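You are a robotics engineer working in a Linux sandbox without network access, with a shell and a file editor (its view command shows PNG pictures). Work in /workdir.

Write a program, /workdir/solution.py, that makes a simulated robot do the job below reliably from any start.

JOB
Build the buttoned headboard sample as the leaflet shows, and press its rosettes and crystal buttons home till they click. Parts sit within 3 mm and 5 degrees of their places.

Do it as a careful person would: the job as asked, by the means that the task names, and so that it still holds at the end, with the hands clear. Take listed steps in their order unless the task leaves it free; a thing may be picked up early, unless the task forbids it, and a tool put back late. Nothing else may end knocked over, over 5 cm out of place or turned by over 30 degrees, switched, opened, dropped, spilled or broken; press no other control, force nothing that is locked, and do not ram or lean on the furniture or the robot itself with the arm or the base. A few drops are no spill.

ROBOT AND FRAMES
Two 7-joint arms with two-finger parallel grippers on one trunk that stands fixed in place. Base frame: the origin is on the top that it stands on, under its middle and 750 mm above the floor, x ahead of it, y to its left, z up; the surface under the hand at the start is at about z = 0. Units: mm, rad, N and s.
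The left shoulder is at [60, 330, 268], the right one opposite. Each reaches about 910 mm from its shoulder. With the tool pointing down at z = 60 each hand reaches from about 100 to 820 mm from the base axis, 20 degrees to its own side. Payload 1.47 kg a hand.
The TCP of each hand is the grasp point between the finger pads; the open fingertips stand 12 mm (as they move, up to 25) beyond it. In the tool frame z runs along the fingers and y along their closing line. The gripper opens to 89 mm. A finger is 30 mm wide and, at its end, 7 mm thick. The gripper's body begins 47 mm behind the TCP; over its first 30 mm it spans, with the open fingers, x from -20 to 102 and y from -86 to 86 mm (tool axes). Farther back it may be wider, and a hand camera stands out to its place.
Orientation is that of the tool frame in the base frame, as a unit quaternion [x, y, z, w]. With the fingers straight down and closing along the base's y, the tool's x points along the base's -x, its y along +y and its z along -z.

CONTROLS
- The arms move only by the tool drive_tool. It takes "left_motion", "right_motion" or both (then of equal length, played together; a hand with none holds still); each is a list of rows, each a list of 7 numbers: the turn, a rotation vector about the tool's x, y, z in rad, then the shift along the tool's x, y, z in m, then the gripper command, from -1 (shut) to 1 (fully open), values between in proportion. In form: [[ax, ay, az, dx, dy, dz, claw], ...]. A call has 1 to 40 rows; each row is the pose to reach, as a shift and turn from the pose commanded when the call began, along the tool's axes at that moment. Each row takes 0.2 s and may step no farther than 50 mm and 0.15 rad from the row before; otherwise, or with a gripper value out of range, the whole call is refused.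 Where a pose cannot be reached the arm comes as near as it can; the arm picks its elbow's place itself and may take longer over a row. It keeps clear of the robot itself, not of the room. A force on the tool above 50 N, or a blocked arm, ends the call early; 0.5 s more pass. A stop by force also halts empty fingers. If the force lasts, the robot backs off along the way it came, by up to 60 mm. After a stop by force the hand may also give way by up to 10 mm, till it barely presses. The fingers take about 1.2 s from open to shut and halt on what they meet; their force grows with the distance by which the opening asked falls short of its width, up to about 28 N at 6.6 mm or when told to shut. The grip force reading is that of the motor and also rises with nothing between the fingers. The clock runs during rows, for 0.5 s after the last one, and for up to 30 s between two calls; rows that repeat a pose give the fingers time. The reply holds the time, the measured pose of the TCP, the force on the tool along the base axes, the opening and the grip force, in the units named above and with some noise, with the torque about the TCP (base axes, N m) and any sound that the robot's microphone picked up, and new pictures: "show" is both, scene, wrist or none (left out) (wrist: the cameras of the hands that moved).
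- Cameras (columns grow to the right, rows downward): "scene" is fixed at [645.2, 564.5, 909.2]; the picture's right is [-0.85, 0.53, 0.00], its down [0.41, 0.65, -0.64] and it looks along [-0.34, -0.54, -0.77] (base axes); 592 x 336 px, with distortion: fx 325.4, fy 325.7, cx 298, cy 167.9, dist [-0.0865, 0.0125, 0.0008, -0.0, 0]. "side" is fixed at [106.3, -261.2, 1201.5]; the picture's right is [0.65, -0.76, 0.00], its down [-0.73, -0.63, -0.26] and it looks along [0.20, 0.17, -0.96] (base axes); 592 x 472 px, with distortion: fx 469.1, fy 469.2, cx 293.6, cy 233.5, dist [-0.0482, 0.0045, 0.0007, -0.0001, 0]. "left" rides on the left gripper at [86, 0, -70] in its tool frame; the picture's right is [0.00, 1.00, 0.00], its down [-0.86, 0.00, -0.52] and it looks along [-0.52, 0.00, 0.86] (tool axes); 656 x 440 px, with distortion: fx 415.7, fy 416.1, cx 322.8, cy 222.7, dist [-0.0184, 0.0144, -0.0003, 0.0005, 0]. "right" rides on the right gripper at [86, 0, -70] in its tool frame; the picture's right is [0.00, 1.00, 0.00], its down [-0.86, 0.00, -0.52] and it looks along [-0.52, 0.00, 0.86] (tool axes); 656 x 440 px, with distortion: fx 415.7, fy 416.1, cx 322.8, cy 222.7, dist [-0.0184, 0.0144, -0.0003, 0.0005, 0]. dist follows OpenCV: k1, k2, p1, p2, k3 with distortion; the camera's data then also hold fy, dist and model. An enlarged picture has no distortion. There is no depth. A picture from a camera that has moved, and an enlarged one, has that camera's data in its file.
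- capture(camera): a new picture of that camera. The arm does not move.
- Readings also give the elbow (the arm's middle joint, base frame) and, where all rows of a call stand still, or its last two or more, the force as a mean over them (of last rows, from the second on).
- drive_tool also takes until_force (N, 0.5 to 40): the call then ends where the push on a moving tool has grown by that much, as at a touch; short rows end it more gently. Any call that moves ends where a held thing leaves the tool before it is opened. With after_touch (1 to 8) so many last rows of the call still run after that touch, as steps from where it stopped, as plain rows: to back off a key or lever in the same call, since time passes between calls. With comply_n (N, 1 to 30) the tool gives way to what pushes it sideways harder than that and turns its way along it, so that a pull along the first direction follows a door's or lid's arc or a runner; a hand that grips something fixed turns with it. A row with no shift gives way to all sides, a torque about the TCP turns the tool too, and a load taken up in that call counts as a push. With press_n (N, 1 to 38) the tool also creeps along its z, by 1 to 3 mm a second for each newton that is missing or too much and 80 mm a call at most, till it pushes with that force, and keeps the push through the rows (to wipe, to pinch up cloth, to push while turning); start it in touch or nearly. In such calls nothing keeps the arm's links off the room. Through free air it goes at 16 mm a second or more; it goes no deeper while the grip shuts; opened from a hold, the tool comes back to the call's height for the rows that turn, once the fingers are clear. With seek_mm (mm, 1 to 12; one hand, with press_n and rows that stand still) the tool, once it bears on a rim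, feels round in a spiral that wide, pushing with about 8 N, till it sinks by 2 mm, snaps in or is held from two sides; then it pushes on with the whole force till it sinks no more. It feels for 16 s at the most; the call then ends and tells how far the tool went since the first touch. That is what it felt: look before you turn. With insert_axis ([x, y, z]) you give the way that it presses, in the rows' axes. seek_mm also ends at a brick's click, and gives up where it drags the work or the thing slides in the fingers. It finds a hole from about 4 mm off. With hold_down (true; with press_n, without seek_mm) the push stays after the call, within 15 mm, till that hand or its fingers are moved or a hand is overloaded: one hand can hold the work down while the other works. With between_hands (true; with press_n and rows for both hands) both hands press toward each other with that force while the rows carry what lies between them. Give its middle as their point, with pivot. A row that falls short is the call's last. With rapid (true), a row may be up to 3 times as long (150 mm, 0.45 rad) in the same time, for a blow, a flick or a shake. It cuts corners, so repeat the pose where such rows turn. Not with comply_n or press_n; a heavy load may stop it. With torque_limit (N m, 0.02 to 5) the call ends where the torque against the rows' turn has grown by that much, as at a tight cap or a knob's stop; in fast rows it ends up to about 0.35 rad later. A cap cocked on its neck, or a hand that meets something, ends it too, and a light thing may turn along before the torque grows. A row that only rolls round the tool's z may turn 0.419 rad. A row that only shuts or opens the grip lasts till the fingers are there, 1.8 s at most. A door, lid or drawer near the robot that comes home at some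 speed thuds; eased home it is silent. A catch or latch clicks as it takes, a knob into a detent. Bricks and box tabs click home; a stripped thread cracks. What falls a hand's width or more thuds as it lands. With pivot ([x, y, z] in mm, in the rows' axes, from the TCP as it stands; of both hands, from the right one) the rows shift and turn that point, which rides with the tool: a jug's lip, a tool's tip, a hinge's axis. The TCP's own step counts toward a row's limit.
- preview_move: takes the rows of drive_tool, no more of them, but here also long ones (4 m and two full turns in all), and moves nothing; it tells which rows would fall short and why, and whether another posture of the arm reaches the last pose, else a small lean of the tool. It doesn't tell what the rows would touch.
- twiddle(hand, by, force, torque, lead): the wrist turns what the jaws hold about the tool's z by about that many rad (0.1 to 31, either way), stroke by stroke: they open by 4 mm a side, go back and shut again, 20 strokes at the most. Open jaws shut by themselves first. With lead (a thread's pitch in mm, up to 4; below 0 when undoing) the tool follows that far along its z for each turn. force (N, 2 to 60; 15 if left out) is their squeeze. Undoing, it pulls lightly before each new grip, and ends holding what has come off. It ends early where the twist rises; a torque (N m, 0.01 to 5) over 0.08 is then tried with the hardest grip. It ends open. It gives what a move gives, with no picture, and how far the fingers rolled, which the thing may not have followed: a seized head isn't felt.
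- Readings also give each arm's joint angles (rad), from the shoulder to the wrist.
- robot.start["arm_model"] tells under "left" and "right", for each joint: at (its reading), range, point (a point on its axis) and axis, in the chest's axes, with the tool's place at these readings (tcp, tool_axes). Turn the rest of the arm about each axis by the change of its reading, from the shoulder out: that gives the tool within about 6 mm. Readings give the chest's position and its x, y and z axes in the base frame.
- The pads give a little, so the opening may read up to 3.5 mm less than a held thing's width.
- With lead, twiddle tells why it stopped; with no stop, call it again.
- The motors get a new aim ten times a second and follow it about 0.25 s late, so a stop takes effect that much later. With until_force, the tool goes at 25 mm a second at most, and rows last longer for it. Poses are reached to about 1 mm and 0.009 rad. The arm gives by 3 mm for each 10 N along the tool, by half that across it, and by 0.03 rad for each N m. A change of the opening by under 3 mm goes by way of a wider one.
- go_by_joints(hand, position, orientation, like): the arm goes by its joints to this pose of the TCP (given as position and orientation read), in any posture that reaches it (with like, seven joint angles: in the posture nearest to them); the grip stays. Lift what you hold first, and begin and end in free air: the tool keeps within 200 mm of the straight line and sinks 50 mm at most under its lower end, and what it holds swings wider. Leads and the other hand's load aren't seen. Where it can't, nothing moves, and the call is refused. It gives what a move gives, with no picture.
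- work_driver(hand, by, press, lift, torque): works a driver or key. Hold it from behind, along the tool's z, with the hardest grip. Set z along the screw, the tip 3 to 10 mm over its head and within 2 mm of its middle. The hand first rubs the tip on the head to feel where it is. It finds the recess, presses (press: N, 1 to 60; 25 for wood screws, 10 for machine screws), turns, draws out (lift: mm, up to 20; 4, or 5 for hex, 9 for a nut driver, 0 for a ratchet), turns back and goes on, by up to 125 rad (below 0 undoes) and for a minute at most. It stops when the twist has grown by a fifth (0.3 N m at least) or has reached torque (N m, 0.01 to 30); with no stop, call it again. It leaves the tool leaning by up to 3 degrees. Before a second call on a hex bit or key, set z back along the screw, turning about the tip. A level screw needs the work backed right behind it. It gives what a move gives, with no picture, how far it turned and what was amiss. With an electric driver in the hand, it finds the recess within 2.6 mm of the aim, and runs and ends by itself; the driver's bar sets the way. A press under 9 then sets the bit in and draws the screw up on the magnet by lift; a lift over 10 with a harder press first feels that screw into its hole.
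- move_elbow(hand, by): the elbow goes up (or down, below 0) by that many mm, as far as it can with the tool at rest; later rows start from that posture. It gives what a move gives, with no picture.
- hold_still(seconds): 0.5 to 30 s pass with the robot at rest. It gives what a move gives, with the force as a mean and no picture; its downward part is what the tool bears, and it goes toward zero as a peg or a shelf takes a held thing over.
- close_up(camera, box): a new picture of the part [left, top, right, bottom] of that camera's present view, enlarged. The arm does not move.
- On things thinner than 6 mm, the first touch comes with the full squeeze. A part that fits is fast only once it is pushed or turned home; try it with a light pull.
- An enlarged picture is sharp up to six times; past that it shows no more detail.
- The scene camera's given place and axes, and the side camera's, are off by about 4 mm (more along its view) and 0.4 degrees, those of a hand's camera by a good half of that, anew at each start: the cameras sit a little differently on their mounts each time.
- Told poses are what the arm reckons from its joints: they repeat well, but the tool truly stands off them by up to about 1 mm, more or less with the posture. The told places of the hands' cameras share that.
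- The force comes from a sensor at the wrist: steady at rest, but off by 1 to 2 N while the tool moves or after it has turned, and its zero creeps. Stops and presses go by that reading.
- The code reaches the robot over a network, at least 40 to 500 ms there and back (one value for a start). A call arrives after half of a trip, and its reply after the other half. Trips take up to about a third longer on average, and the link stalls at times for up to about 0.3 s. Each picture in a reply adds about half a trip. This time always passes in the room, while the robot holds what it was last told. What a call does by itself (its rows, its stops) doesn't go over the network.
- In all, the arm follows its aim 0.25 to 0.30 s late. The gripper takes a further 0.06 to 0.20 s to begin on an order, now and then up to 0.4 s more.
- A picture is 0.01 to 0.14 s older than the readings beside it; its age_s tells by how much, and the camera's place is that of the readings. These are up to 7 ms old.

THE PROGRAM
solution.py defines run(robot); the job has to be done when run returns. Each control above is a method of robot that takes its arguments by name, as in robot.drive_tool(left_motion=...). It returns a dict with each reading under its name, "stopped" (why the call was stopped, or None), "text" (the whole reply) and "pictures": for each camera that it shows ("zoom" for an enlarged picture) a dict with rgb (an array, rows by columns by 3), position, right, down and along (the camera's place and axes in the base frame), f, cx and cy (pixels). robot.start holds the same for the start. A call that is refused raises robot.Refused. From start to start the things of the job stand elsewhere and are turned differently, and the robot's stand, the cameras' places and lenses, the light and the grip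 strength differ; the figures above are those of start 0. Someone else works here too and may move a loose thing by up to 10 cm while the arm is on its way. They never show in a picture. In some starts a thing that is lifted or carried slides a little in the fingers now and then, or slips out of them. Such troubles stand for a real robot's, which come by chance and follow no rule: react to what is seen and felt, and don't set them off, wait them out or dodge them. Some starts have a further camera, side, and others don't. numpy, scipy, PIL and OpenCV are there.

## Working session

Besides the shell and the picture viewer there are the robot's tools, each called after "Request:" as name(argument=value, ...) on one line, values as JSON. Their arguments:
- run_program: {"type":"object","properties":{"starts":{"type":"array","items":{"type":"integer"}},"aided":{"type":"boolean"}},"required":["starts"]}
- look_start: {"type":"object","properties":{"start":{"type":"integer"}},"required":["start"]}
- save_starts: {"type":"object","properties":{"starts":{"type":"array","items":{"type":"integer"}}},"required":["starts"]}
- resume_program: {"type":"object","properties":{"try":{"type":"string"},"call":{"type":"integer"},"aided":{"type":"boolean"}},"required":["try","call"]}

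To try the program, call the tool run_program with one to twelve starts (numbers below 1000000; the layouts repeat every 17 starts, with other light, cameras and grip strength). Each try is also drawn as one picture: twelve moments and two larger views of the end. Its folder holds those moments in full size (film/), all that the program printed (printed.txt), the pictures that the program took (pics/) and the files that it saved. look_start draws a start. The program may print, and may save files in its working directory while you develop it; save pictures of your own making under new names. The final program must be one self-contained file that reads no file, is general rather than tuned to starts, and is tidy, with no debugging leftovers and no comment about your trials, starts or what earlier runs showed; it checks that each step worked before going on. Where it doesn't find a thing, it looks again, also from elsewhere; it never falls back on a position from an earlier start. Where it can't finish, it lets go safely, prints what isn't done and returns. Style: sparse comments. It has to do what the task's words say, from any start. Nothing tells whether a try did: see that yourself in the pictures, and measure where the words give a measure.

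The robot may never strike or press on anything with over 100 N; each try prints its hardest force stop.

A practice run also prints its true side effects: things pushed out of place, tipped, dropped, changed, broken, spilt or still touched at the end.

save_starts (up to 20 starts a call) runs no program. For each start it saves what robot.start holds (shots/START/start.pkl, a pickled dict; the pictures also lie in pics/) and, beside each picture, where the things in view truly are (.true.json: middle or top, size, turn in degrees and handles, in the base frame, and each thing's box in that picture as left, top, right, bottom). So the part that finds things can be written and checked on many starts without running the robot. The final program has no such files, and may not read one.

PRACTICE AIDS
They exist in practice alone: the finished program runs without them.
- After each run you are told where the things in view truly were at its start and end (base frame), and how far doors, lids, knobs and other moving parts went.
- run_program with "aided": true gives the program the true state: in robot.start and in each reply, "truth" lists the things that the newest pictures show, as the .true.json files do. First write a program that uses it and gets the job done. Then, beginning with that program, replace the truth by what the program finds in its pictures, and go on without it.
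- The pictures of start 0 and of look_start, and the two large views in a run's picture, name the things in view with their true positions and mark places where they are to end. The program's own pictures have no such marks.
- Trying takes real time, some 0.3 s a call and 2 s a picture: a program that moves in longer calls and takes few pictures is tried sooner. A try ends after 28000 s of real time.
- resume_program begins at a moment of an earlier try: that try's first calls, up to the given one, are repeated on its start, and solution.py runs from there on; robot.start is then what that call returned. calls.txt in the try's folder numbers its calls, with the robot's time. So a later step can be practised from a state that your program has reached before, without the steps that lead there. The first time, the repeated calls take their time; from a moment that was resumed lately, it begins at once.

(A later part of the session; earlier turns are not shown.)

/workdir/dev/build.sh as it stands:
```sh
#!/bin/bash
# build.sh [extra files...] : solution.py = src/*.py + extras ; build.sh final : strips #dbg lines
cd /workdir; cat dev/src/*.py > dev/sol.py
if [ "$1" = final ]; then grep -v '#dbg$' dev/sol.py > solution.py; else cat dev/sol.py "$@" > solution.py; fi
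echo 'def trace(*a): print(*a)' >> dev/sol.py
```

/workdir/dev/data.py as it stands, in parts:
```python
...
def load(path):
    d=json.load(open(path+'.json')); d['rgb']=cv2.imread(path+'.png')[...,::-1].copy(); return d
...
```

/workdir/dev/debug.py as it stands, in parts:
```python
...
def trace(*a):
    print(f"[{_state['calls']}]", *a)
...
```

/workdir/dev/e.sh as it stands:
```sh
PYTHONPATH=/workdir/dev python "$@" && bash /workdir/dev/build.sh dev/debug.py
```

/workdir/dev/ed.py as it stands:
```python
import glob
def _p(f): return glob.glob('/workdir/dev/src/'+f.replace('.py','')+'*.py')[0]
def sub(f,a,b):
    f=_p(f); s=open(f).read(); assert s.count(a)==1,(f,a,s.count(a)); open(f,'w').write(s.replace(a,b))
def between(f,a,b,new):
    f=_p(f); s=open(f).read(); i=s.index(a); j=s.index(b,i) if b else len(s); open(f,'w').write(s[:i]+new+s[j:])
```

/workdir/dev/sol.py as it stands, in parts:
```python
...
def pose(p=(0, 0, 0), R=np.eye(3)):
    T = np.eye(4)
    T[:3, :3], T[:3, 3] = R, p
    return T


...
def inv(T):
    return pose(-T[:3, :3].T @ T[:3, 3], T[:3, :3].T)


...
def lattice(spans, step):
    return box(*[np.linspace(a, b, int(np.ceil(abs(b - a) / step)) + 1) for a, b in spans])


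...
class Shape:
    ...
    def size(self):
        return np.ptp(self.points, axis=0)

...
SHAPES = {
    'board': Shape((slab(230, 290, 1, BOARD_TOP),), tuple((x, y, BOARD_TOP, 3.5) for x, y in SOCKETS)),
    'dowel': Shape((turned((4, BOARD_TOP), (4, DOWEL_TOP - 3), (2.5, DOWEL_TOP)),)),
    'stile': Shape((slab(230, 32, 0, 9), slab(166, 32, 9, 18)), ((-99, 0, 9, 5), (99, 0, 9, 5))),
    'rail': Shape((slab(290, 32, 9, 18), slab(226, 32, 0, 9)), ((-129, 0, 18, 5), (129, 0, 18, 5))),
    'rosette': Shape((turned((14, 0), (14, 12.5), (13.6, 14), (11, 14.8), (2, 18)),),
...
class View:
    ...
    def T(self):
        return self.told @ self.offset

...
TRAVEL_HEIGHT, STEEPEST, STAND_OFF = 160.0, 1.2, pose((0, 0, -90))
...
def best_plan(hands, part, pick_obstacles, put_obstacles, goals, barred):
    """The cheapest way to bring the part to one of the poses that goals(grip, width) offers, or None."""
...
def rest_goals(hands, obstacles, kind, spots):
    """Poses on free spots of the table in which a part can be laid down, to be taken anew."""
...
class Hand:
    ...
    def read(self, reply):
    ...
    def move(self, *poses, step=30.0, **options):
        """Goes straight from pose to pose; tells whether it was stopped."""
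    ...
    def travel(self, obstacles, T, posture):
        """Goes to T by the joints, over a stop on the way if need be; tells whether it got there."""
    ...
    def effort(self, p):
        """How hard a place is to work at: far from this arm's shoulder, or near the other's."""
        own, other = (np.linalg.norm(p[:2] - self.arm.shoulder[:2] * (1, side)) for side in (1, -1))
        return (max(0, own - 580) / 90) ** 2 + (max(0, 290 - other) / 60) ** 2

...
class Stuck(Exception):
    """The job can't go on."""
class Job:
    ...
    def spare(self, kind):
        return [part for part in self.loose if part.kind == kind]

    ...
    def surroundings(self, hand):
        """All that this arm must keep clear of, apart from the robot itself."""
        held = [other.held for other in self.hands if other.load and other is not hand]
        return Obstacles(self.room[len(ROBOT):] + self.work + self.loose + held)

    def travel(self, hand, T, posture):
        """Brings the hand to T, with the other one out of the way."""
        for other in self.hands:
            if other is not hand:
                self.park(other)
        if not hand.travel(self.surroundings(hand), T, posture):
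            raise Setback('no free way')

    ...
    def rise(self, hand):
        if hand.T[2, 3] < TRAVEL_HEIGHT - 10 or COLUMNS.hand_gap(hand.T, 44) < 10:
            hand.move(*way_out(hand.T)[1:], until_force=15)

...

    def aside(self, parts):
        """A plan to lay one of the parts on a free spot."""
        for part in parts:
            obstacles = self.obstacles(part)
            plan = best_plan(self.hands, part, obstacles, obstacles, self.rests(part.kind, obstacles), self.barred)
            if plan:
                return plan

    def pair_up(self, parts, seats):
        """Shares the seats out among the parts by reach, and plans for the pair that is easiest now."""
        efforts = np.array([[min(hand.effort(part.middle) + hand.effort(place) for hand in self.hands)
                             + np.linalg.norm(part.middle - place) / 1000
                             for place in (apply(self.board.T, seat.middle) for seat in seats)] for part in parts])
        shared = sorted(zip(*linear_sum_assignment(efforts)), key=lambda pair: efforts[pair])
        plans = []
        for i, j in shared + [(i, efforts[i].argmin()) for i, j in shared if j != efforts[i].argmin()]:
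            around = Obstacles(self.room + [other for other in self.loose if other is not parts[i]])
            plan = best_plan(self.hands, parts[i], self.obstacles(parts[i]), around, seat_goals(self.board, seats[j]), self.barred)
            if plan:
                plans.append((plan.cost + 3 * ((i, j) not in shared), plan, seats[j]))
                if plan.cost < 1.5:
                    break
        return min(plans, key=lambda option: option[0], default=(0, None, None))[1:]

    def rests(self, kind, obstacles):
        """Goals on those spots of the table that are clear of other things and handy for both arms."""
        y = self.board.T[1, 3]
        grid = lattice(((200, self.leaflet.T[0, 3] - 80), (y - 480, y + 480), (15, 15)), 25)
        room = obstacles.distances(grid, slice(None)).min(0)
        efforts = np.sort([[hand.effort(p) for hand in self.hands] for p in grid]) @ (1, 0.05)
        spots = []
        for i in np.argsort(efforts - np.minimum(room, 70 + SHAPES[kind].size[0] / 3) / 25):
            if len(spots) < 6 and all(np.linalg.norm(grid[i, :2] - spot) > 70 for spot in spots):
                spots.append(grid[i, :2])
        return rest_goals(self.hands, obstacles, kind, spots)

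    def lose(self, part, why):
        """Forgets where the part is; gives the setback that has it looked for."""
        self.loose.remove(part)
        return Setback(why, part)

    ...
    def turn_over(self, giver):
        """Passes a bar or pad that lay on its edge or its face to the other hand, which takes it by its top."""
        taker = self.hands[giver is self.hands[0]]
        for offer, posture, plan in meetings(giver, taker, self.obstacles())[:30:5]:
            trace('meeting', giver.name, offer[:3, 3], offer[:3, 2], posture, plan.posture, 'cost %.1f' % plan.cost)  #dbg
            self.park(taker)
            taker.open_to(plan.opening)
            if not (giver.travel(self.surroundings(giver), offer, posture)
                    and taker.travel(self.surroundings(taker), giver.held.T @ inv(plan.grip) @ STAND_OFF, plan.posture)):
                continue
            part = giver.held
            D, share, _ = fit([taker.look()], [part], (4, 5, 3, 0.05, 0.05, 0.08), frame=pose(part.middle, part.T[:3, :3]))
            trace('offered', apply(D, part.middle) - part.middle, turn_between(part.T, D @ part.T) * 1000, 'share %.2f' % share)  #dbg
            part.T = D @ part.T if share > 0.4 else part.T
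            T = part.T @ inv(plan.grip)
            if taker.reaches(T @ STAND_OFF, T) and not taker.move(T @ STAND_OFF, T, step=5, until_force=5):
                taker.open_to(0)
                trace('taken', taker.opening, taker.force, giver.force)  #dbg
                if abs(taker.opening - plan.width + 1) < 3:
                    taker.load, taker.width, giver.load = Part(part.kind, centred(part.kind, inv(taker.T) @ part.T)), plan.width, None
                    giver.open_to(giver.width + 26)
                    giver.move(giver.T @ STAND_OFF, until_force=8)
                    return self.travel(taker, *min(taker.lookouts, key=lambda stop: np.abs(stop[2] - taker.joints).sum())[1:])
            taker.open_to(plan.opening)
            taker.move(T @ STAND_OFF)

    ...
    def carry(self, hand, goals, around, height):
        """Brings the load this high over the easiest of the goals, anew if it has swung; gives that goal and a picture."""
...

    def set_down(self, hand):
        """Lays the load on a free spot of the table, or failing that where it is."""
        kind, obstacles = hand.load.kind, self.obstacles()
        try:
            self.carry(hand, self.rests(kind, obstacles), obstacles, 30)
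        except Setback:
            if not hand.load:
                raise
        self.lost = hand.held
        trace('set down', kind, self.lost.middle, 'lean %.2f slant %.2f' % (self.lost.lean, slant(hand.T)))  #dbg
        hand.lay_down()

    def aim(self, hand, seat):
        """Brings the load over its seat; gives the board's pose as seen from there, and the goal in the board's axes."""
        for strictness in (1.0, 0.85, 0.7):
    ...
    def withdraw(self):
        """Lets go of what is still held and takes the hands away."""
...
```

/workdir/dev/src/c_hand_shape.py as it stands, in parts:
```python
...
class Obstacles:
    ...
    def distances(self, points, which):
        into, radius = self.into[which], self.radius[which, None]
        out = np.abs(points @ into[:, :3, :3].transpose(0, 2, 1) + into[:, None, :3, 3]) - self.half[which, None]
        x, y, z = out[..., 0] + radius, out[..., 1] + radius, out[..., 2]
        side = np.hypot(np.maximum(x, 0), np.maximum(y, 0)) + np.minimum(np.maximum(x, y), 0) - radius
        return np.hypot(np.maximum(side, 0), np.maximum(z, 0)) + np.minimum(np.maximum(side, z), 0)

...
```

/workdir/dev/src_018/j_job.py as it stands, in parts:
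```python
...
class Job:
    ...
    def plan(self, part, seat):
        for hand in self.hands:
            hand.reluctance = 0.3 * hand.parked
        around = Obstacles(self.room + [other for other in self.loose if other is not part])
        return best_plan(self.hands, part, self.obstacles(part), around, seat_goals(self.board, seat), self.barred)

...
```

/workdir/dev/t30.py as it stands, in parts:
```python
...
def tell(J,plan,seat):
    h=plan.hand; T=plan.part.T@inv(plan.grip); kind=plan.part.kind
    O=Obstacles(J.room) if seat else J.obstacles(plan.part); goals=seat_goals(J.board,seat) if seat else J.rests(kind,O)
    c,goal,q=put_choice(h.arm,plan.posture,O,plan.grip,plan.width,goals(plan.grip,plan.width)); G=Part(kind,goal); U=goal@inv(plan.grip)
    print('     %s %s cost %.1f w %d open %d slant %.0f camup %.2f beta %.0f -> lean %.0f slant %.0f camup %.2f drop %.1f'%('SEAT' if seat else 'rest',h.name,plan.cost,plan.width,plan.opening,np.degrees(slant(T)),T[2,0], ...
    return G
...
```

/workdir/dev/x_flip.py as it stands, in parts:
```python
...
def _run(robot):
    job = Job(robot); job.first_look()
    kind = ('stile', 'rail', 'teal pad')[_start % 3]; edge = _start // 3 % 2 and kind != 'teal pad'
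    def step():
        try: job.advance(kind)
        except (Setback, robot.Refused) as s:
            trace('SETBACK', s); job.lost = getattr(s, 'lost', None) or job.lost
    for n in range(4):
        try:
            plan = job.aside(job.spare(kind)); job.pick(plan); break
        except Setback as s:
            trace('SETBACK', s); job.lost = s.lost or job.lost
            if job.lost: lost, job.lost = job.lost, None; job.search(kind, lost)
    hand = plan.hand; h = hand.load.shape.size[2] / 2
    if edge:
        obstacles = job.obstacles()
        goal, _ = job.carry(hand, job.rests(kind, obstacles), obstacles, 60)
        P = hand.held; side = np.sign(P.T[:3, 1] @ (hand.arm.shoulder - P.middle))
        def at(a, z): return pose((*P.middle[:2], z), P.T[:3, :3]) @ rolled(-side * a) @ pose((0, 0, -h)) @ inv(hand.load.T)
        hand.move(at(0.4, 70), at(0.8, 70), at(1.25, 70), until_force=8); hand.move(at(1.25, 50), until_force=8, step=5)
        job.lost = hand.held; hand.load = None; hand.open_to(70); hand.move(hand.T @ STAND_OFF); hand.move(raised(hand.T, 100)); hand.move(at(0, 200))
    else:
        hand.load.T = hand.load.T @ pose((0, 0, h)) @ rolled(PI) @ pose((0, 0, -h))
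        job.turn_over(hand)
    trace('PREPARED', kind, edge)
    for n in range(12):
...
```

Request:
run_program(starts=[0,1,2,3,4,8], aided=true)

```text
start 0: the program ran to its end; ended at 385 s after 189 calls; force stops 0; side effects: none; picture: runs/022_start0/film.png
truly, at the start (base frame, mm): plywood backboard middle [479.0, -83.0, 24.0], turned -89.0 degrees; short stile middle [442.0, -285.0, 9.0], turned -3.0 degrees; long rail middle [436.0, -424.0, 9.0], turned -1.0 degrees; short stile middle [427.0, -358.0, 9.0], turned 9.0 degrees; long rail middle [434.0, -528.0, 9.0], turned -171.0 degrees; pink velvet pad middle [347.0, 173.0, 13.0], turned -5.0 degrees; teal velvet pad middle [258.0, 198.0, 13.0], turned -2.0 degrees; teal velvet pad middle [444.0, 176.0, 13.0], turned -4.0 degrees; pink velvet pad middle [552.0, 171.0, 13.0], turned 2.0 degrees; corner rosette middle [367.0, 300.0, 9.0], turned -26.0 degrees; corner rosette middle [633.0, 211.0, 9.0], turned -122.0 degrees; corner rosette middle [450.0, 320.0, 9.0], turned 154.0 degrees; corner rosette middle [222.0, 374.0, 9.0], turned -35.0 degrees; crystal stud button middle [265.0, 74.0, 25.0], turned 54.0 degrees; crystal stud button middle [161.0, -13.0, 25.0], turned 102.0 degrees; crystal stud button middle [184.0, -280.0, 25.0], turned -139.0 degrees
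truly, at the end (base frame, mm): plywood backboard middle [479.0, -83.0, 24.0], turned -89.0 degrees; short stile middle [442.0, -285.0, 9.0], turned -3.0 degrees; long rail middle [436.0, -424.0, 9.0], turned -1.0 degrees; short stile middle [200.0, -563.0, 9.0], turned 60.0 degrees; long rail middle [434.0, -528.0, 9.0], turned -171.0 degrees; pink velvet pad middle [347.0, 173.0, 13.0], turned -5.0 degrees; teal velvet pad middle [258.0, 198.0, 13.0], turned -2.0 degrees; teal velvet pad middle [444.0, 176.0, 13.0], turned -4.0 degrees; pink velvet pad middle [552.0, 171.0, 13.0], turned 2.0 degrees; corner rosette middle [367.0, 300.0, 9.0], turned -26.0 degrees; corner rosette middle [633.0, 211.0, 9.0], turned -122.0 degrees; corner rosette middle [450.0, 320.0, 9.0], turned 154.0 degrees; corner rosette middle [222.0, 374.0, 9.0], turned -35.0 degrees; crystal stud button middle [265.0, 74.0, 25.0], turned 54.0 degrees; crystal stud button middle [161.0, -13.0, 25.0], turned 102.0 degrees; crystal stud button middle [184.0, -280.0, 25.0], turned -139.0 degrees

start 1: the program crashed; ended at 208 s after 92 calls; force stops 0; side effects: none; picture: runs/022_start1/film.png
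truly, at the start (base frame, mm): plywood backboard middle [465.0, -7.0, 24.0], turned -84.0 degrees; short stile middle [445.0, -195.0, 9.0], turned 0.0 degrees; long rail middle [510.0, -337.0, 9.0], turned 9.0 degrees; short stile middle [393.0, -246.0, 9.0], turned -1.0 degrees; long rail middle [334.0, -417.0, 9.0], turned -1.0 degrees; pink velvet pad middle [350.0, 256.0, 13.0], turned -1.0 degrees; teal velvet pad middle [264.0, 335.0, 13.0], turned 4.0 degrees; teal velvet pad middle [291.0, 509.0, 13.0], turned 62.0 degrees; pink velvet pad middle [562.0, 298.0, 13.0], turned -172.0 degrees; corner rosette middle [420.0, 387.0, 9.0], turned -39.0 degrees; corner rosette middle [85.0, 229.0, 9.0], turned 130.0 degrees; corner rosette middle [473.0, 280.0, 9.0], turned -25.0 degrees; corner rosette middle [612.0, 467.0, 9.0], turned 131.0 degrees; crystal stud button middle [185.0, 133.0, 25.0], turned -115.0 degrees; crystal stud button middle [264.0, 81.0, 25.0], turned -49.0 degrees; crystal stud button middle [145.0, 194.0, 25.0], turned 70.0 degrees
truly, at the end (base frame, mm): plywood backboard middle [465.0, -7.0, 24.0], turned -84.0 degrees; short stile middle [445.0, -195.0, 9.0], turned 0.0 degrees; long rail middle [510.0, -337.0, 9.0], turned 9.0 degrees; short stile middle [394.0, -244.0, 9.0], turned -1.0 degrees; long rail middle [356.0, -291.0, 9.0], turned 0.0 degrees; pink velvet pad middle [350.0, 256.0, 13.0], turned -1.0 degrees; teal velvet pad middle [264.0, 335.0, 13.0], turned 4.0 degrees; teal velvet pad middle [291.0, 509.0, 13.0], turned 62.0 degrees; pink velvet pad middle [562.0, 298.0, 13.0], turned -172.0 degrees; corner rosette middle [420.0, 387.0, 9.0], turned -39.0 degrees; corner rosette middle [85.0, 229.0, 9.0], turned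 130.0 degrees; corner rosette middle [473.0, 280.0, 9.0], turned -25.0 degrees; corner rosette middle [612.0, 467.0, 9.0], turned 131.0 degrees; crystal stud button middle [185.0, 133.0, 25.0], turned -115.0 degrees; crystal stud button middle [264.0, 81.0, 25.0], turned -49.0 degrees; crystal stud button middle [145.0, 194.0, 25.0], turned 70.0 degrees
Traceback (most recent call last):
  File "solution.py", line 2051, in run
    _run(_Spy(robot)); print('cpu %.0f' % (time.process_time() - t0))
    ~~~~^^^^^^^^^^^^^
  File "solution.py", line 2082, in _run
    job.turn_over(hand)
    ~~~~~~~~~~~~~^^^^^^
  File "solution.py", line 1723, in turn_over
    if not (giver.travel(self.surroundings(giver), offer, posture)
            ~~~~~~~~~~~~^^^^^^^^^^^^^^^^^^^^^^^^^^^^^^^^^^^^^^^^^^
  File "solution.py", line 1268, in travel
    if self.free_way(obstacles, self.joints, posture) and self.swing(T, posture):
                                                          ~~~~~~~~~~^^^^^^^^^^^^
  File "solution.py", line 1263, in swing
    self.read(reply)
    ~~~~~~~~~^^^^^^^
  File "solution.py", line 1178, in read
    raise Setback(f'the {lost.kind} slipped out', lost)
<run_path>.Setback: the rail slipped out

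start 2: the program crashed; ended at 537 s after 226 calls; force stops 0; side effects: hb pad2 on the floor; picture: runs/022_start2/film.png
truly, at the start (base frame, mm): plywood backboard middle [373.0, 238.0, 24.0], turned -91.0 degrees; short stile middle [345.0, 55.0, 9.0], turned 0.0 degrees; long rail middle [320.0, -71.0, 9.0], turned 0.0 degrees; short stile middle [404.0, -245.0, 9.0], turned -160.0 degrees; long rail middle [295.0, -123.0, 9.0], turned -1.0 degrees; pink velvet pad middle [288.0, 519.0, 13.0], turned -77.0 degrees; teal velvet pad middle [49.0, 457.0, 13.0], turned -72.0 degrees; teal velvet pad middle [461.0, 745.0, 13.0], turned -77.0 degrees; pink velvet pad middle [439.0, 504.0, 13.0], turned -180.0 degrees; corner rosette middle [277.0, 660.0, 9.0], turned -124.0 degrees; corner rosette middle [601.0, 599.0, 9.0], turned -14.0 degrees; corner rosette middle [249.0, 775.0, 9.0], turned 23.0 degrees; corner rosette middle [533.0, 552.0, 9.0], turned -117.0 degrees; crystal stud button middle [49.0, 551.0, 25.0], turned 25.0 degrees; crystal stud button middle [200.0, 430.0, 25.0], turned -52.0 degrees; crystal stud button middle [205.0, 231.0, 23.0], turned -19.0 degrees
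truly, at the end (base frame, mm): plywood backboard middle [373.0, 238.0, 24.0], turned -91.0 degrees; short stile middle [345.0, 55.0, 9.0], turned 0.0 degrees; long rail middle [320.0, -71.0, 9.0], turned 0.0 degrees; short stile middle [404.0, -245.0, 9.0], turned -160.0 degrees; long rail middle [295.0, -123.0, 9.0], turned -1.0 degrees; pink velvet pad middle [288.0, 519.0, 13.0], turned -77.0 degrees; teal velvet pad middle [375.0, 267.0, 31.0], turned -91.0 degrees; teal velvet pad middle [232.0, -523.0, -737.0], turned -31.0 degrees; pink velvet pad middle [439.0, 504.0, 13.0], turned -180.0 degrees; corner rosette middle [277.0, 660.0, 9.0], turned -124.0 degrees; corner rosette middle [601.0, 599.0, 9.0], turned -14.0 degrees; corner rosette middle [249.0, 775.0, 9.0], turned 23.0 degrees; corner rosette middle [533.0, 552.0, 9.0], turned -117.0 degrees; crystal stud button middle [49.0, 551.0, 25.0], turned 25.0 degrees; crystal stud button middle [200.0, 430.0, 25.0], turned -52.0 degrees; crystal stud button middle [205.0, 231.0, 23.0], turned -19.0 degrees
Traceback (most recent call last):
  File "solution.py", line 2051, in run
    _run(_Spy(robot)); print('cpu %.0f' % (time.process_time() - t0))
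    ~~~~^^^^^^^^^^^^^
  File "solution.py", line 2088, in _run
    step()
    ~~~~^^
  File "solution.py", line 2063, in step
    try: job.advance(kind)
         ~~~~~~~~~~~^^^^^^
  File "solution.py", line 1963, in advance
    self.search(kind)
    ~~~~~~~~~~~^^^^^^
  File "solution.py", line 1572, in search
    raise Stuck(f'no further {kind} is to be found')
<run_path>.Stuck: no further teal pad is to be found

start 3: the program crashed; ended at 203 s after 93 calls; force stops 0; side effects: none; picture: runs/022_start3/film.png
truly, at the start (base frame, mm): plywood backboard middle [390.0, 145.0, 24.0], turned -88.0 degrees; short stile middle [399.0, -83.0, 9.0], turned 0.0 degrees; long rail middle [348.0, -336.0, 9.0], turned 13.0 degrees; short stile middle [404.0, -136.0, 9.0], turned 180.0 degrees; long rail middle [341.0, -215.0, 9.0], turned -176.0 degrees; pink velvet pad middle [320.0, 400.0, 13.0], turned 1.0 degrees; teal velvet pad middle [46.0, 472.0, 13.0], turned -177.0 degrees; teal velvet pad middle [403.0, 422.0, 13.0], turned 5.0 degrees; pink velvet pad middle [571.0, 518.0, 13.0], turned 170.0 degrees; corner rosette middle [223.0, 364.0, 9.0], turned 43.0 degrees; corner rosette middle [482.0, 511.0, 9.0], turned 37.0 degrees; corner rosette middle [483.0, 370.0, 9.0], turned 127.0 degrees; corner rosette middle [244.0, 511.0, 9.0], turned -2.0 degrees; crystal stud button middle [160.0, 393.0, 25.0], turned -52.0 degrees; crystal stud button middle [148.0, 176.0, 25.0], turned 40.0 degrees; crystal stud button middle [230.0, 196.0, 31.0], turned 90.0 degrees
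truly, at the end (base frame, mm): plywood backboard middle [390.0, 145.0, 24.0], turned -88.0 degrees; short stile middle [399.0, -83.0, 9.0], turned 0.0 degrees; long rail middle [348.0, -336.0, 9.0], turned 13.0 degrees; short stile middle [273.0, 635.0, 9.0], turned 178.0 degrees; long rail middle [341.0, -215.0, 9.0], turned -176.0 degrees; pink velvet pad middle [320.0, 400.0, 13.0], turned 1.0 degrees; teal velvet pad middle [46.0, 472.0, 13.0], turned -177.0 degrees; teal velvet pad middle [403.0, 422.0, 13.0], turned 5.0 degrees; pink velvet pad middle [571.0, 518.0, 13.0], turned 170.0 degrees; corner rosette middle [223.0, 364.0, 9.0], turned 43.0 degrees; corner rosette middle [482.0, 511.0, 9.0], turned 37.0 degrees; corner rosette middle [483.0, 370.0, 9.0], turned 127.0 degrees; corner rosette middle [244.0, 511.0, 9.0], turned -2.0 degrees; crystal stud button middle [160.0, 393.0, 25.0], turned -52.0 degrees; crystal stud button middle [148.0, 176.0, 25.0], turned 40.0 degrees; crystal stud button middle [230.0, 196.0, 31.0], turned 90.0 degrees
Traceback (most recent call last):
  File "solution.py", line 2051, in run
    _run(_Spy(robot)); print('cpu %.0f' % (time.process_time() - t0))
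    ~~~~^^^^^^^^^^^^^
  File "solution.py", line 2079, in _run
    job.lost = hand.held; hand.load = None; hand.open_to(70); hand.move(hand.T @ STAND_OFF); hand.move(raised(hand.T, 100)); hand.move(at(0, 200))
                                                                                                                                       ~~^^^^^^^^
  File "solution.py", line 2077, in at
    def at(a, z): return pose((*P.middle[:2], z), P.T[:3, :3]) @ rolled(-side * a) @ pose((0, 0, -h)) @ inv(hand.load.T)
                                                                                                            ^^^^^^^^^^^
AttributeError: 'NoneType' object has no attribute 'T'

start 4: the program crashed; ended at 195 s after 97 calls; force stops 0; side effects: none; picture: runs/022_start4/film.png
truly, at the start (base frame, mm): plywood backboard middle [454.0, 7.0, 24.0], turned -95.0 degrees; short stile middle [441.0, -196.0, 9.0], turned -6.0 degrees; long rail middle [431.0, -330.0, 9.0], turned -178.0 degrees; short stile middle [466.0, -263.0, 9.0], turned -2.0 degrees; long rail middle [452.0, -389.0, 9.0], turned 2.0 degrees; pink velvet pad middle [364.0, 305.0, 13.0], turned -6.0 degrees; teal velvet pad middle [187.0, 209.0, 13.0], turned -12.0 degrees; teal velvet pad middle [509.0, 263.0, 13.0], turned 175.0 degrees; pink velvet pad middle [656.0, 305.0, 13.0], turned 174.0 degrees; corner rosette middle [446.0, 456.0, 9.0], turned -20.0 degrees; corner rosette middle [555.0, 424.0, 9.0], turned -35.0 degrees; corner rosette middle [278.0, 272.0, 9.0], turned 20.0 degrees; corner rosette middle [317.0, 529.0, 9.0], turned -75.0 degrees; crystal stud button middle [288.0, 141.0, 31.0], turned 89.0 degrees; crystal stud button middle [172.0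, -91.0, 25.0], turned -177.0 degrees; crystal stud button middle [215.0, -140.0, 25.0], turned 4.0 degrees
truly, at the end (base frame, mm): plywood backboard middle [454.0, 7.0, 24.0], turned -95.0 degrees; short stile middle [441.0, -196.0, 9.0], turned -6.0 degrees; long rail middle [261.0, -489.0, 9.0], turned 146.0 degrees; short stile middle [466.0, -263.0, 9.0], turned -2.0 degrees; long rail middle [481.0, -383.0, 9.0], turned -17.0 degrees; pink velvet pad middle [364.0, 305.0, 13.0], turned -6.0 degrees; teal velvet pad middle [187.0, 209.0, 13.0], turned -12.0 degrees; teal velvet pad middle [509.0, 263.0, 13.0], turned 175.0 degrees; pink velvet pad middle [656.0, 305.0, 13.0], turned 174.0 degrees; corner rosette middle [446.0, 456.0, 9.0], turned -20.0 degrees; corner rosette middle [555.0, 424.0, 9.0], turned -35.0 degrees; corner rosette middle [278.0, 272.0, 9.0], turned 20.0 degrees; corner rosette middle [317.0, 529.0, 9.0], turned -75.0 degrees; crystal stud button middle [288.0, 141.0, 31.0], turned 89.0 degrees; crystal stud button middle [172.0, -91.0, 25.0], turned -177.0 degrees; crystal stud button middle [215.0, -140.0, 25.0], turned 4.0 degrees
Traceback (most recent call last):
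  File "solution.py", line 2051, in run
    _run(_Spy(robot)); print('cpu %.0f' % (time.process_time() - t0))
    ~~~~^^^^^^^^^^^^^
  File "solution.py", line 2079, in _run
    job.lost = hand.held; hand.load = None; hand.open_to(70); hand.move(hand.T @ STAND_OFF); hand.move(raised(hand.T, 100)); hand.move(at(0, 200))
                                                                                                                                       ~~^^^^^^^^
  File "solution.py", line 2077, in at
    def at(a, z): return pose((*P.middle[:2], z), P.T[:3, :3]) @ rolled(-side * a) @ pose((0, 0, -h)) @ inv(hand.load.T)
                                                                                                            ^^^^^^^^^^^
AttributeError: 'NoneType' object has no attribute 'T'

start 8: the program ran to its end; ended at 431 s after 184 calls; force stops 0; side effects: none; picture: runs/022_start8/film.png
truly, at the start (base frame, mm): plywood backboard middle [442.0, -106.0, 24.0], turned -91.0 degrees; short stile middle [471.0, -297.0, 9.0], turned -5.0 degrees; long rail middle [612.0, -432.0, 9.0], turned -9.0 degrees; short stile middle [445.0, -358.0, 9.0], turned 0.0 degrees; long rail middle [407.0, -567.0, 9.0], turned 171.0 degrees; pink velvet pad middle [354.0, 145.0, 13.0], turned -2.0 degrees; teal velvet pad middle [280.0, 175.0, 13.0], turned 0.0 degrees; teal velvet pad middle [475.0, 177.0, 13.0], turned 3.0 degrees; pink velvet pad middle [731.0, 286.0, 13.0], turned 158.0 degrees; corner rosette middle [91.0, 161.0, 9.0], turned 94.0 degrees; corner rosette middle [370.0, 374.0, 9.0], turned -106.0 degrees; corner rosette middle [182.0, 194.0, 9.0], turned 110.0 degrees; corner rosette middle [197.0, 369.0, 9.0], turned 58.0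 degrees; crystal stud button middle [163.0, -33.0, 25.0], turned -145.0 degrees; crystal stud button middle [577.0, 127.0, 25.0], turned -129.0 degrees; crystal stud button middle [172.0, -109.0, 25.0], turned 52.0 degrees
truly, at the end (base frame, mm): plywood backboard middle [442.0, -106.0, 24.0], turned -91.0 degrees; short stile middle [471.0, -297.0, 9.0], turned -5.0 degrees; long rail middle [612.0, -432.0, 9.0], turned -9.0 degrees; short stile middle [445.0, -358.0, 9.0], turned 0.0 degrees; long rail middle [407.0, -567.0, 9.0], turned 171.0 degrees; pink velvet pad middle [354.0, 145.0, 13.0], turned -2.0 degrees; teal velvet pad middle [201.0, 104.0, 13.0], turned -60.0 degrees; teal velvet pad middle [475.0, 177.0, 13.0], turned 3.0 degrees; pink velvet pad middle [731.0, 286.0, 13.0], turned 158.0 degrees; corner rosette middle [91.0, 161.0, 9.0], turned 94.0 degrees; corner rosette middle [370.0, 374.0, 9.0], turned -106.0 degrees; corner rosette middle [182.0, 194.0, 9.0], turned 110.0 degrees; corner rosette middle [197.0, 369.0, 9.0], turned 58.0 degrees; crystal stud button middle [163.0, -33.0, 25.0], turned -145.0 degrees; crystal stud button middle [577.0, 127.0, 25.0], turned -129.0 degrees; crystal stud button middle [172.0, -109.0, 25.0], turned 52.0 degrees
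```

```bash
cd /workdir; for s in 0 2 8; do echo "=== $s"; grep -v -E '^\[[0-9]+\] +(calibrated|survey|board|at grasp|fingers|via|follow)' runs/022_start$s/trace.txt | cut -c1-220 | head -60; done
```

```text
=== 0
[76] pick right stile [ 426.3 -358.4    9. ] cost 1.2 tilt 0.00 lean 0.00 32.0 48.0 [-0.  -0.3 -0.1  2.5 -0.   0.9 -0.2]
[79] locate stile [ 425.9 -358.2    9. ] moved [-0.5  0.2  0. ] score 0.78 alike 1.00 True
[83] locate stile [ 425.6 -358.3    9. ] moved [-0.3 -0.   0. ] score 0.74 alike 0.99 True
[85] locate stile [ 425.7 -358.8    9. ] moved [ 0.1 -0.5  0. ] score 0.82 alike 1.00 True
[90] meeting right [379.4  60.  320. ] [-0.  1.  0.] [ 0.2 -0.2  0.3  2.5  1.9  1.3 -0.8] [-0.2 -0.4 -0.3  2.8  1.2  1.8  2.4] cost -1.0
[95] offered [3.9 0.5 0. ] [ 6.8 12.9 -1.7] share 0.78
[98] taken 32.1 [-0.1 -0.1  0.4] [ 0.1  0.1 -0.5]
[103] PREPARED stile 0
[103] state 0 [] [True, False]
[106]    swung [0.23, 0.21, 0.45, 0.53, 0.5, 0.55, 0.34, 0.36, 0.6, 0.54, 0.45, 0.51, 0.25, 0.45, 0.24, 0.44, 0.22, 0.27]
[106] in hand stile (array([-0. ,  0.4,  2.9]), array([-1.2, 41. , -8. ]))
[106] set down stile [541.3 398.   35.8] lean 0.04 slant 0.00
[110] state 1 [] [False, False]
[124] suspects stile [(array([539.3, 399. ,   9. ]), 0.97)]
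[133]    long [0.66, 0.65, 0.9, 0.63] [1.0, 1.0, 1.0, 1.0]
[133] study stile [539.3 399.    9. ] 0.97 -> [539.1 398.6   9.4] lean 3.13 low 0.0 score 0.90 True 4
[133] state 2 [(array([539.1, 398.6,   9.4]), -2)] [False, False]
[133] pick left stile [539.1 398.6   9.4] cost 1.0 tilt 0.01 lean 3.13 32.0 48.0 [-0.5  0.1  0.3  2.2 -0.   0.9  2.5]
[136] locate stile [539.1 398.8   9.4] moved [-0.   0.2  0. ] score 0.94 alike 1.00 True
[140] locate stile [540.  398.1   9.4] moved [ 0.8 -0.7  0. ] score 0.89 alike 1.00 True
[142] locate stile [540.1 398.4   9.4] moved [0.2 0.3 0. ] score 0.91 alike 0.98 True
[146] meeting left [409.8 -60.3 240. ] [ 0. -1. -0.] [ 0.3  0.1  0.2  2.4  1.9  1.3 -1. ] [ 0.6 -0.1 -1.   2.7  1.2  1.7  2.1] cost -1.0
[146] refused [513.9 412.9 159.5] [-0.4  0.1  0.3  2.2 -0.   0.9  2.5] [409.8 -60.3 240. ] [ 0.3  0.1  0.2  2.4  1.9  1.3 -1. ]
[150] offered [0.6 1.4 0.5] [-14.1   9.8  -3.3] share 0.83
[153] taken 32.1 [ 0.1  0.  -0.1] [ 0.   0.4 -0.9]
[157] state 3 [] [False, True]
[160]    swung [0.36, 0.51, 0.34, 0.5, 0.31, 0.57, 0.58, 0.5, 0.68, 0.65, 0.52, 0.49, 0.43, 0.46, 0.3, 0.32, 0.35, 0.33]
[160] in hand stile (array([ 0. ,  0.1, -1.2]), array([0.5, 5.9, 1.8]))
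[160] set down stile [ 200.  -561.8   40.2] lean 0.01 slant 0.01
[164] state 4 [] [False, False]
[178] suspects stile [(array([ 200. , -563.7,    9. ]), 0.97)]
[187]    long [0.71, 0.55, 0.59, 0.49] [0.99, 1.0, 0.98, 1.0]
[187] study stile [ 200.  -563.7    9. ] 0.97 -> [ 199.8 -562.3    8.7] lean 0.01 low -0.9 score 0.71 True 4
[187] state 5 [(array([ 199.8, -562.3,    8.7]), 0)] [False, False]
cpu 36
=== 2
[68]   found button [199.6 230.1  40.2] 0.4 True
[68] pick left teal pad [459.6 745.9  12.5] cost 1.2 tilt 0.00 lean 0.00 56.0 72.0 [-0.8  0.4  0.   1.7 -0.   1.   2.6]
[72] locate teal pad [460.1 746.1  12.5] moved [0.5 0.3 0. ] score 0.86 alike 1.00 True
[75] locate teal pad [460.2 746.   12.5] moved [ 0.1 -0.1  0. ] score 0.90 alike 1.00 True
[79] meeting left [380.6 -62.9 240. ] [-0. -1.  0.] [ 1.1  0.1 -0.7  2.5  2.   1.4  2.1] [-0.5  0.2  0.2  2.4  1.3  1.7 -1. ] cost -1.1
[84] offered [ 0.1 -5.1  0.9] [25.  -3.4 -2.1] share 0.53
[87] taken 56.0 [0.  0.1 0. ] [ 0.3 -0.3 -0.1]
[91] PREPARED teal pad 0
[91] state 0 [] [False, True]
[91] set down teal pad [ 302.8 -454.5  279.6] lean 0.00 slant 0.00
[93] HEARD thud
[95] state 1 [] [False, False]
[106] suspects teal pad []
[115]    long [0.22, 0.19, 0.19, 0.2] [0.0, 0.0, 0.0, 0.0]
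[115] study teal pad [ 302.8 -454.5   15.6] 0.00 -> [ 340.7 -419.2  -17. ] lean 0.71 low -68.5 score 0.00 True 4
[115] state 2 [] [False, False]
[115] pick left teal pad [ 48.1 457.   12.5] cost 4.4 tilt 0.00 lean 0.00 56.0 72.0 [-0.6 -0.7 -0.5  2.7  2.8 -1.  -0.5]
[119] locate teal pad [ 48.3 457.4  12.5] moved [0.2 0.4 0. ] score 0.86 alike 1.00 True
[120] preview left hand would fall short: row 3, 4, 5, 6 (row 3: the arm would meet the robot's body; short by 24.0 mm and 0.0 rad; no clear posture reaches the last pose from here; it does with the tool turned by [-0.24
[120] SETBACK the arm can't get down to the teal pad
[120] state 3 [] [False, False]
[120] pick left teal pad [ 48.3 457.4  12.5] cost 5.2 tilt 0.00 lean 0.00 56.0 72.0 [-0.6 -0.7 -0.5  2.7  2.8 -1.   2.6]
[123] locate teal pad [ 48.9 457.2  12.5] moved [ 0.6 -0.2  0. ] score 0.88 alike 1.00 True
[124] preview left hand would fall short: row 3, 4, 5, 6 (row 3: the arm would meet the robot's body; short by 24.0 mm and 0.0 rad; no clear posture reaches the last pose from here; it does with the tool turned by [-0.12
[124] SETBACK the arm can't get down to the teal pad
[124] state 4 [] [False, False]
[124] pick left teal pad [ 48.9 457.2  12.5] cost 5.7 tilt 0.45 lean 0.00 56.0 72.0 [-0.9 -0.7  0.   2.8 -0.2  1.4 -0.5]
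[124] refused [ 77.7 477.  165.8] [-0.7 -0.6 -0.5  2.7  2.8 -1.   2.6] [121.1 481.4 160. ] [-0.9 -0.7  0.   2.8 -0.2  1.4 -0.5]
[127] locate teal pad [ 48.5 457.4  12.5] moved [-0.3  0.1  0. ] score 0.93 alike 1.00 True
[130] locate teal pad [ 48.7 457.   12.5] moved [ 0.1 -0.4  0. ] score 0.77 alike 0.62 True
[138]    swung [0.5, 0.5, 0.51, 0.5, 0.24, 0.25, 0.54, 0.39, 0.64, 0.58, 0.52, 0.54, 0.58, 0.57, 0.32, 0.54, 0.43, 0.46]
[138] in hand teal pad (array([ 0.7, -0.2, -1.6]), array([  5.7, -13.3,   4. ]))
[138] track [0.5 0.1 0.1] [-0.2  2.6  0. ] share 0.94 n 294
[145] insert teal pad off [-0.   0.5] height 14.9 release 15.1 False
[149] track [-0.1  0.2  0.4] [ 0.   1.5 -0.4] share 0.91 n 365
[149] inspect teal pad [ 0.2  0.7 -0.6] [ 1.   3.  -1.2] share 0.90 []
[149] state 5 [] [False, False]
[187] suspects teal pad []
[225] suspects teal pad []
=== 8
[74] pick right teal pad [278.9 174.8  12.5] cost 3.9 tilt 0.00 lean 0.00 56.0 62.0 [ 1.2  0.3 -0.   1.8  0.   1.  -0.4]
[77] locate teal pad [280.7 174.7  12.5] moved [ 1.9 -0.2  0. ] score 0.88 alike 1.00 True
[80] locate teal pad [280.7 174.3  12.5] moved [-0.1 -0.3 -0. ] score 0.90 alike 1.00 True
[84] meeting right [380.   63.2 320. ] [-0.  1.  0.] [ 0.2 -0.1  0.3  2.5  2.   1.3  2.3] [-0.2 -0.4 -0.3  2.8  1.2  1.8  2.4] cost -1.0
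[85] refused [280.4 173.8 160.6] [ 1.1  0.3  0.   1.8 -0.   1.  -0.4] [380.   63.2 320. ] [ 0.2 -0.1  0.3  2.5  2.   1.3  2.3]
[90] offered [1.2 6.  0.3] [-19.   -6.9   1.2] share 0.59
[93] taken 56.0 [-0.3  0.2  0. ] [ 0.  -0.5 -2.3]
[98] PREPARED teal pad 0
[98] state 0 [] [True, False]
[101]    swung [0.57, 0.51, 0.41, 0.54, 0.54, 0.52, 0.42, 0.59, 0.59, 0.59, 0.47, 0.49, 0.44, 0.48, 0.45, 0.46, 0.43, 0.49]
[101] in hand teal pad (array([ 2.6, -0.2,  0.7]), array([-6.9, 58.5,  5. ]))
[101] set down teal pad [202.  105.6  42.4] lean 0.06 slant 0.00
[105] state 1 [] [False, False]
[119] suspects teal pad [(array([200. , 104.1,  12.5]), 0.98)]
[128]    long [0.69, 0.29, 0.84, 0.33] [1.0, 1.0, 1.0, 1.0]
[128] study teal pad [200.  104.1  12.5] 0.98 -> [202.6 104.2  12.5] lean 3.13 low -0.5 score 0.84 True 4
[128] state 2 [(array([202.6, 104.2,  12.5]), 2)] [False, False]
[128] pick right teal pad [202.6 104.2  12.5] cost 1.1 tilt 0.01 lean 3.13 56.0 72.0 [ 0.7 -0.   0.6  2.3  0.   0.9 -2.4]
[131] locate teal pad [202.1 104.1  12.5] moved [-0.5 -0.1  0. ] score 0.88 alike 1.00 True
[134] locate teal pad [202.5 104.3  12.5] moved [0.4 0.2 0. ] score 0.89 alike 1.00 True
[138] meeting right [410.1  63.2 240. ] [-0.  1. -0.] [ 0.3  0.1  0.2  2.4  1.9  1.3 -1. ] [ 0.6 -0.1 -1.   2.7  1.2  1.7  2.1] cost -1.0
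[143] offered [-1.5  5.7 -0.7] [  3.8 -72.3  -2.4] share 0.89
[146] taken 56.0 [ 0.2 -0.2  0. ] [-1.5  1.3  1. ]
[150] state 3 [] [True, False]
[153] in hand teal pad (array([1. , 0.1, 1.4]), array([ 1.5, 39.8, -2.7]))
[153] set down teal pad [200.3 104.8  41. ] lean 0.03 slant 0.01
[157] state 4 [] [False, False]
[173] suspects teal pad [(array([203. , 103.3,  12.5]), 0.98)]
[182]    long [0.81, 0, 0.73, 0.35] [1.0, 1.0, 1.0, 1.0]
[182] study teal pad [203.  103.3  12.5] 0.98 -> [201.1 103.7  12.9] lean 0.01 low 0.2 score 0.81 True 4
[182] state 5 [(array([201.1, 103.7,  12.9]), 0)] [False, False]
cpu 35
```

```bash
cd /workdir/dev
cat > /tmp/e1.py <<'EOF'
from ed import *
between('j_', '    def aside(self, parts):', '    def pair_up(', '''    def aside(self, parts):
        """A plan to lay one of the parts on a free spot."""
        for part in parts:
            obstacles = self.obstacles(part)
            plans = [best_plan([hand], part, obstacles, obstacles, self.rests(hand, part.kind, obstacles), self.barred)
                     for hand in self.hands]
            if any(plans):
                return min(filter(None, plans), key=lambda plan: plan.cost)

''')
between('j_', '    def rests(self, kind, obstacles):', '    def lose(', '''    def rests(self, hand, kind, obstacles):
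        """Goals on those spots of the table that are clear of other things and handy for this arm, or better for both."""
        y = self.board.T[1, 3]
        grid = lattice(((200, self.leaflet.T[0, 3] - 80), (y - 460, y + 460), (15, 15)), 25)
        room = obstacles.distances(grid, slice(None)).min(0)
        efforts = np.array([sum(other.effort(p) * (1 if other is hand else 0.05) for other in self.hands) for p in grid])
        spots = []
        for i in np.argsort(efforts - np.minimum(room, 70 + SHAPES[kind].size[0] / 3) / 25):
            if len(spots) < 6 and all(np.linalg.norm(grid[i, :2] - spot) > 70 for spot in spots):
                spots.append(grid[i, :2])
        return rest_goals(self.hands, obstacles, kind, spots)

''')
sub('j_', '''                    giver.move(giver.T @ STAND_OFF, until_force=8)
                    return self.travel(taker, *min(taker.lookouts, key=lambda stop: np.abs(stop[2] - taker.joints).sum())[1:])
''', '''                    giver.move(giver.T @ STAND_OFF, until_force=8)
                    return
''')
between('j_', '    def set_down(self, hand):', '        self.lost = hand.held', '''    def set_down(self, hand):
        """Lays the load on a free spot of the table, or failing that on what is under the hand."""
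        kind, obstacles = hand.load.kind, self.obstacles()
        over_table = [stop[1:] for stop in hand.lookouts if abs(stop[1][1, 3] - self.board.T[1, 3]) < 400]
        for _ in range(2):
            try:
                self.carry(hand, self.rests(hand, kind, obstacles), obstacles, 30)
                break
            except Setback:
                if not hand.load:
                    raise
                self.rise(hand)
                hand.travel(self.surroundings(hand), *min(over_table, key=lambda stop: np.abs(stop[1] - hand.joints).sum()))
''')
EOF
bash e.sh /tmp/e1.py
sed -i 's/J.rests(kind,O)/J.rests(h,kind,O)/' t30.py
python - <<'EOF'
s=open('x_flip.py').read()
s=s.replace("P = hand.held; side","P = hand.held; G = inv(hand.load.T); side").replace("@ pose((0, 0, -h)) @ inv(hand.load.T)","@ pose((0, 0, -h)) @ G")
s=s.replace("    for n in range(4):\n","""    if _start % 17 == 12:
        kind = 'button'; job.loose = [p for p in job.loose]; keep = [p for p in job.spare(kind) if not p.studied]
        job.spare = lambda k: [p for p in job.loose if p.kind == k and p not in keep]
        def put(hand, seat): raise Stuck('would seat now')
        job.put = put
        try:
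            for n in range(16): step()
        except Stuck as s: trace('END', s)
        return job.withdraw()
    for n in range(4):
""")
s=s.replace("        job.turn_over(hand)\n","        try: job.turn_over(hand)\n        except Setback as s: trace('SETBACK', s); job.lost = s.lost\n")
open('x_flip.py','w').write(s)
EOF
bash build.sh dev/debug.py dev/x_flip.py
```

```text
(no output)
```

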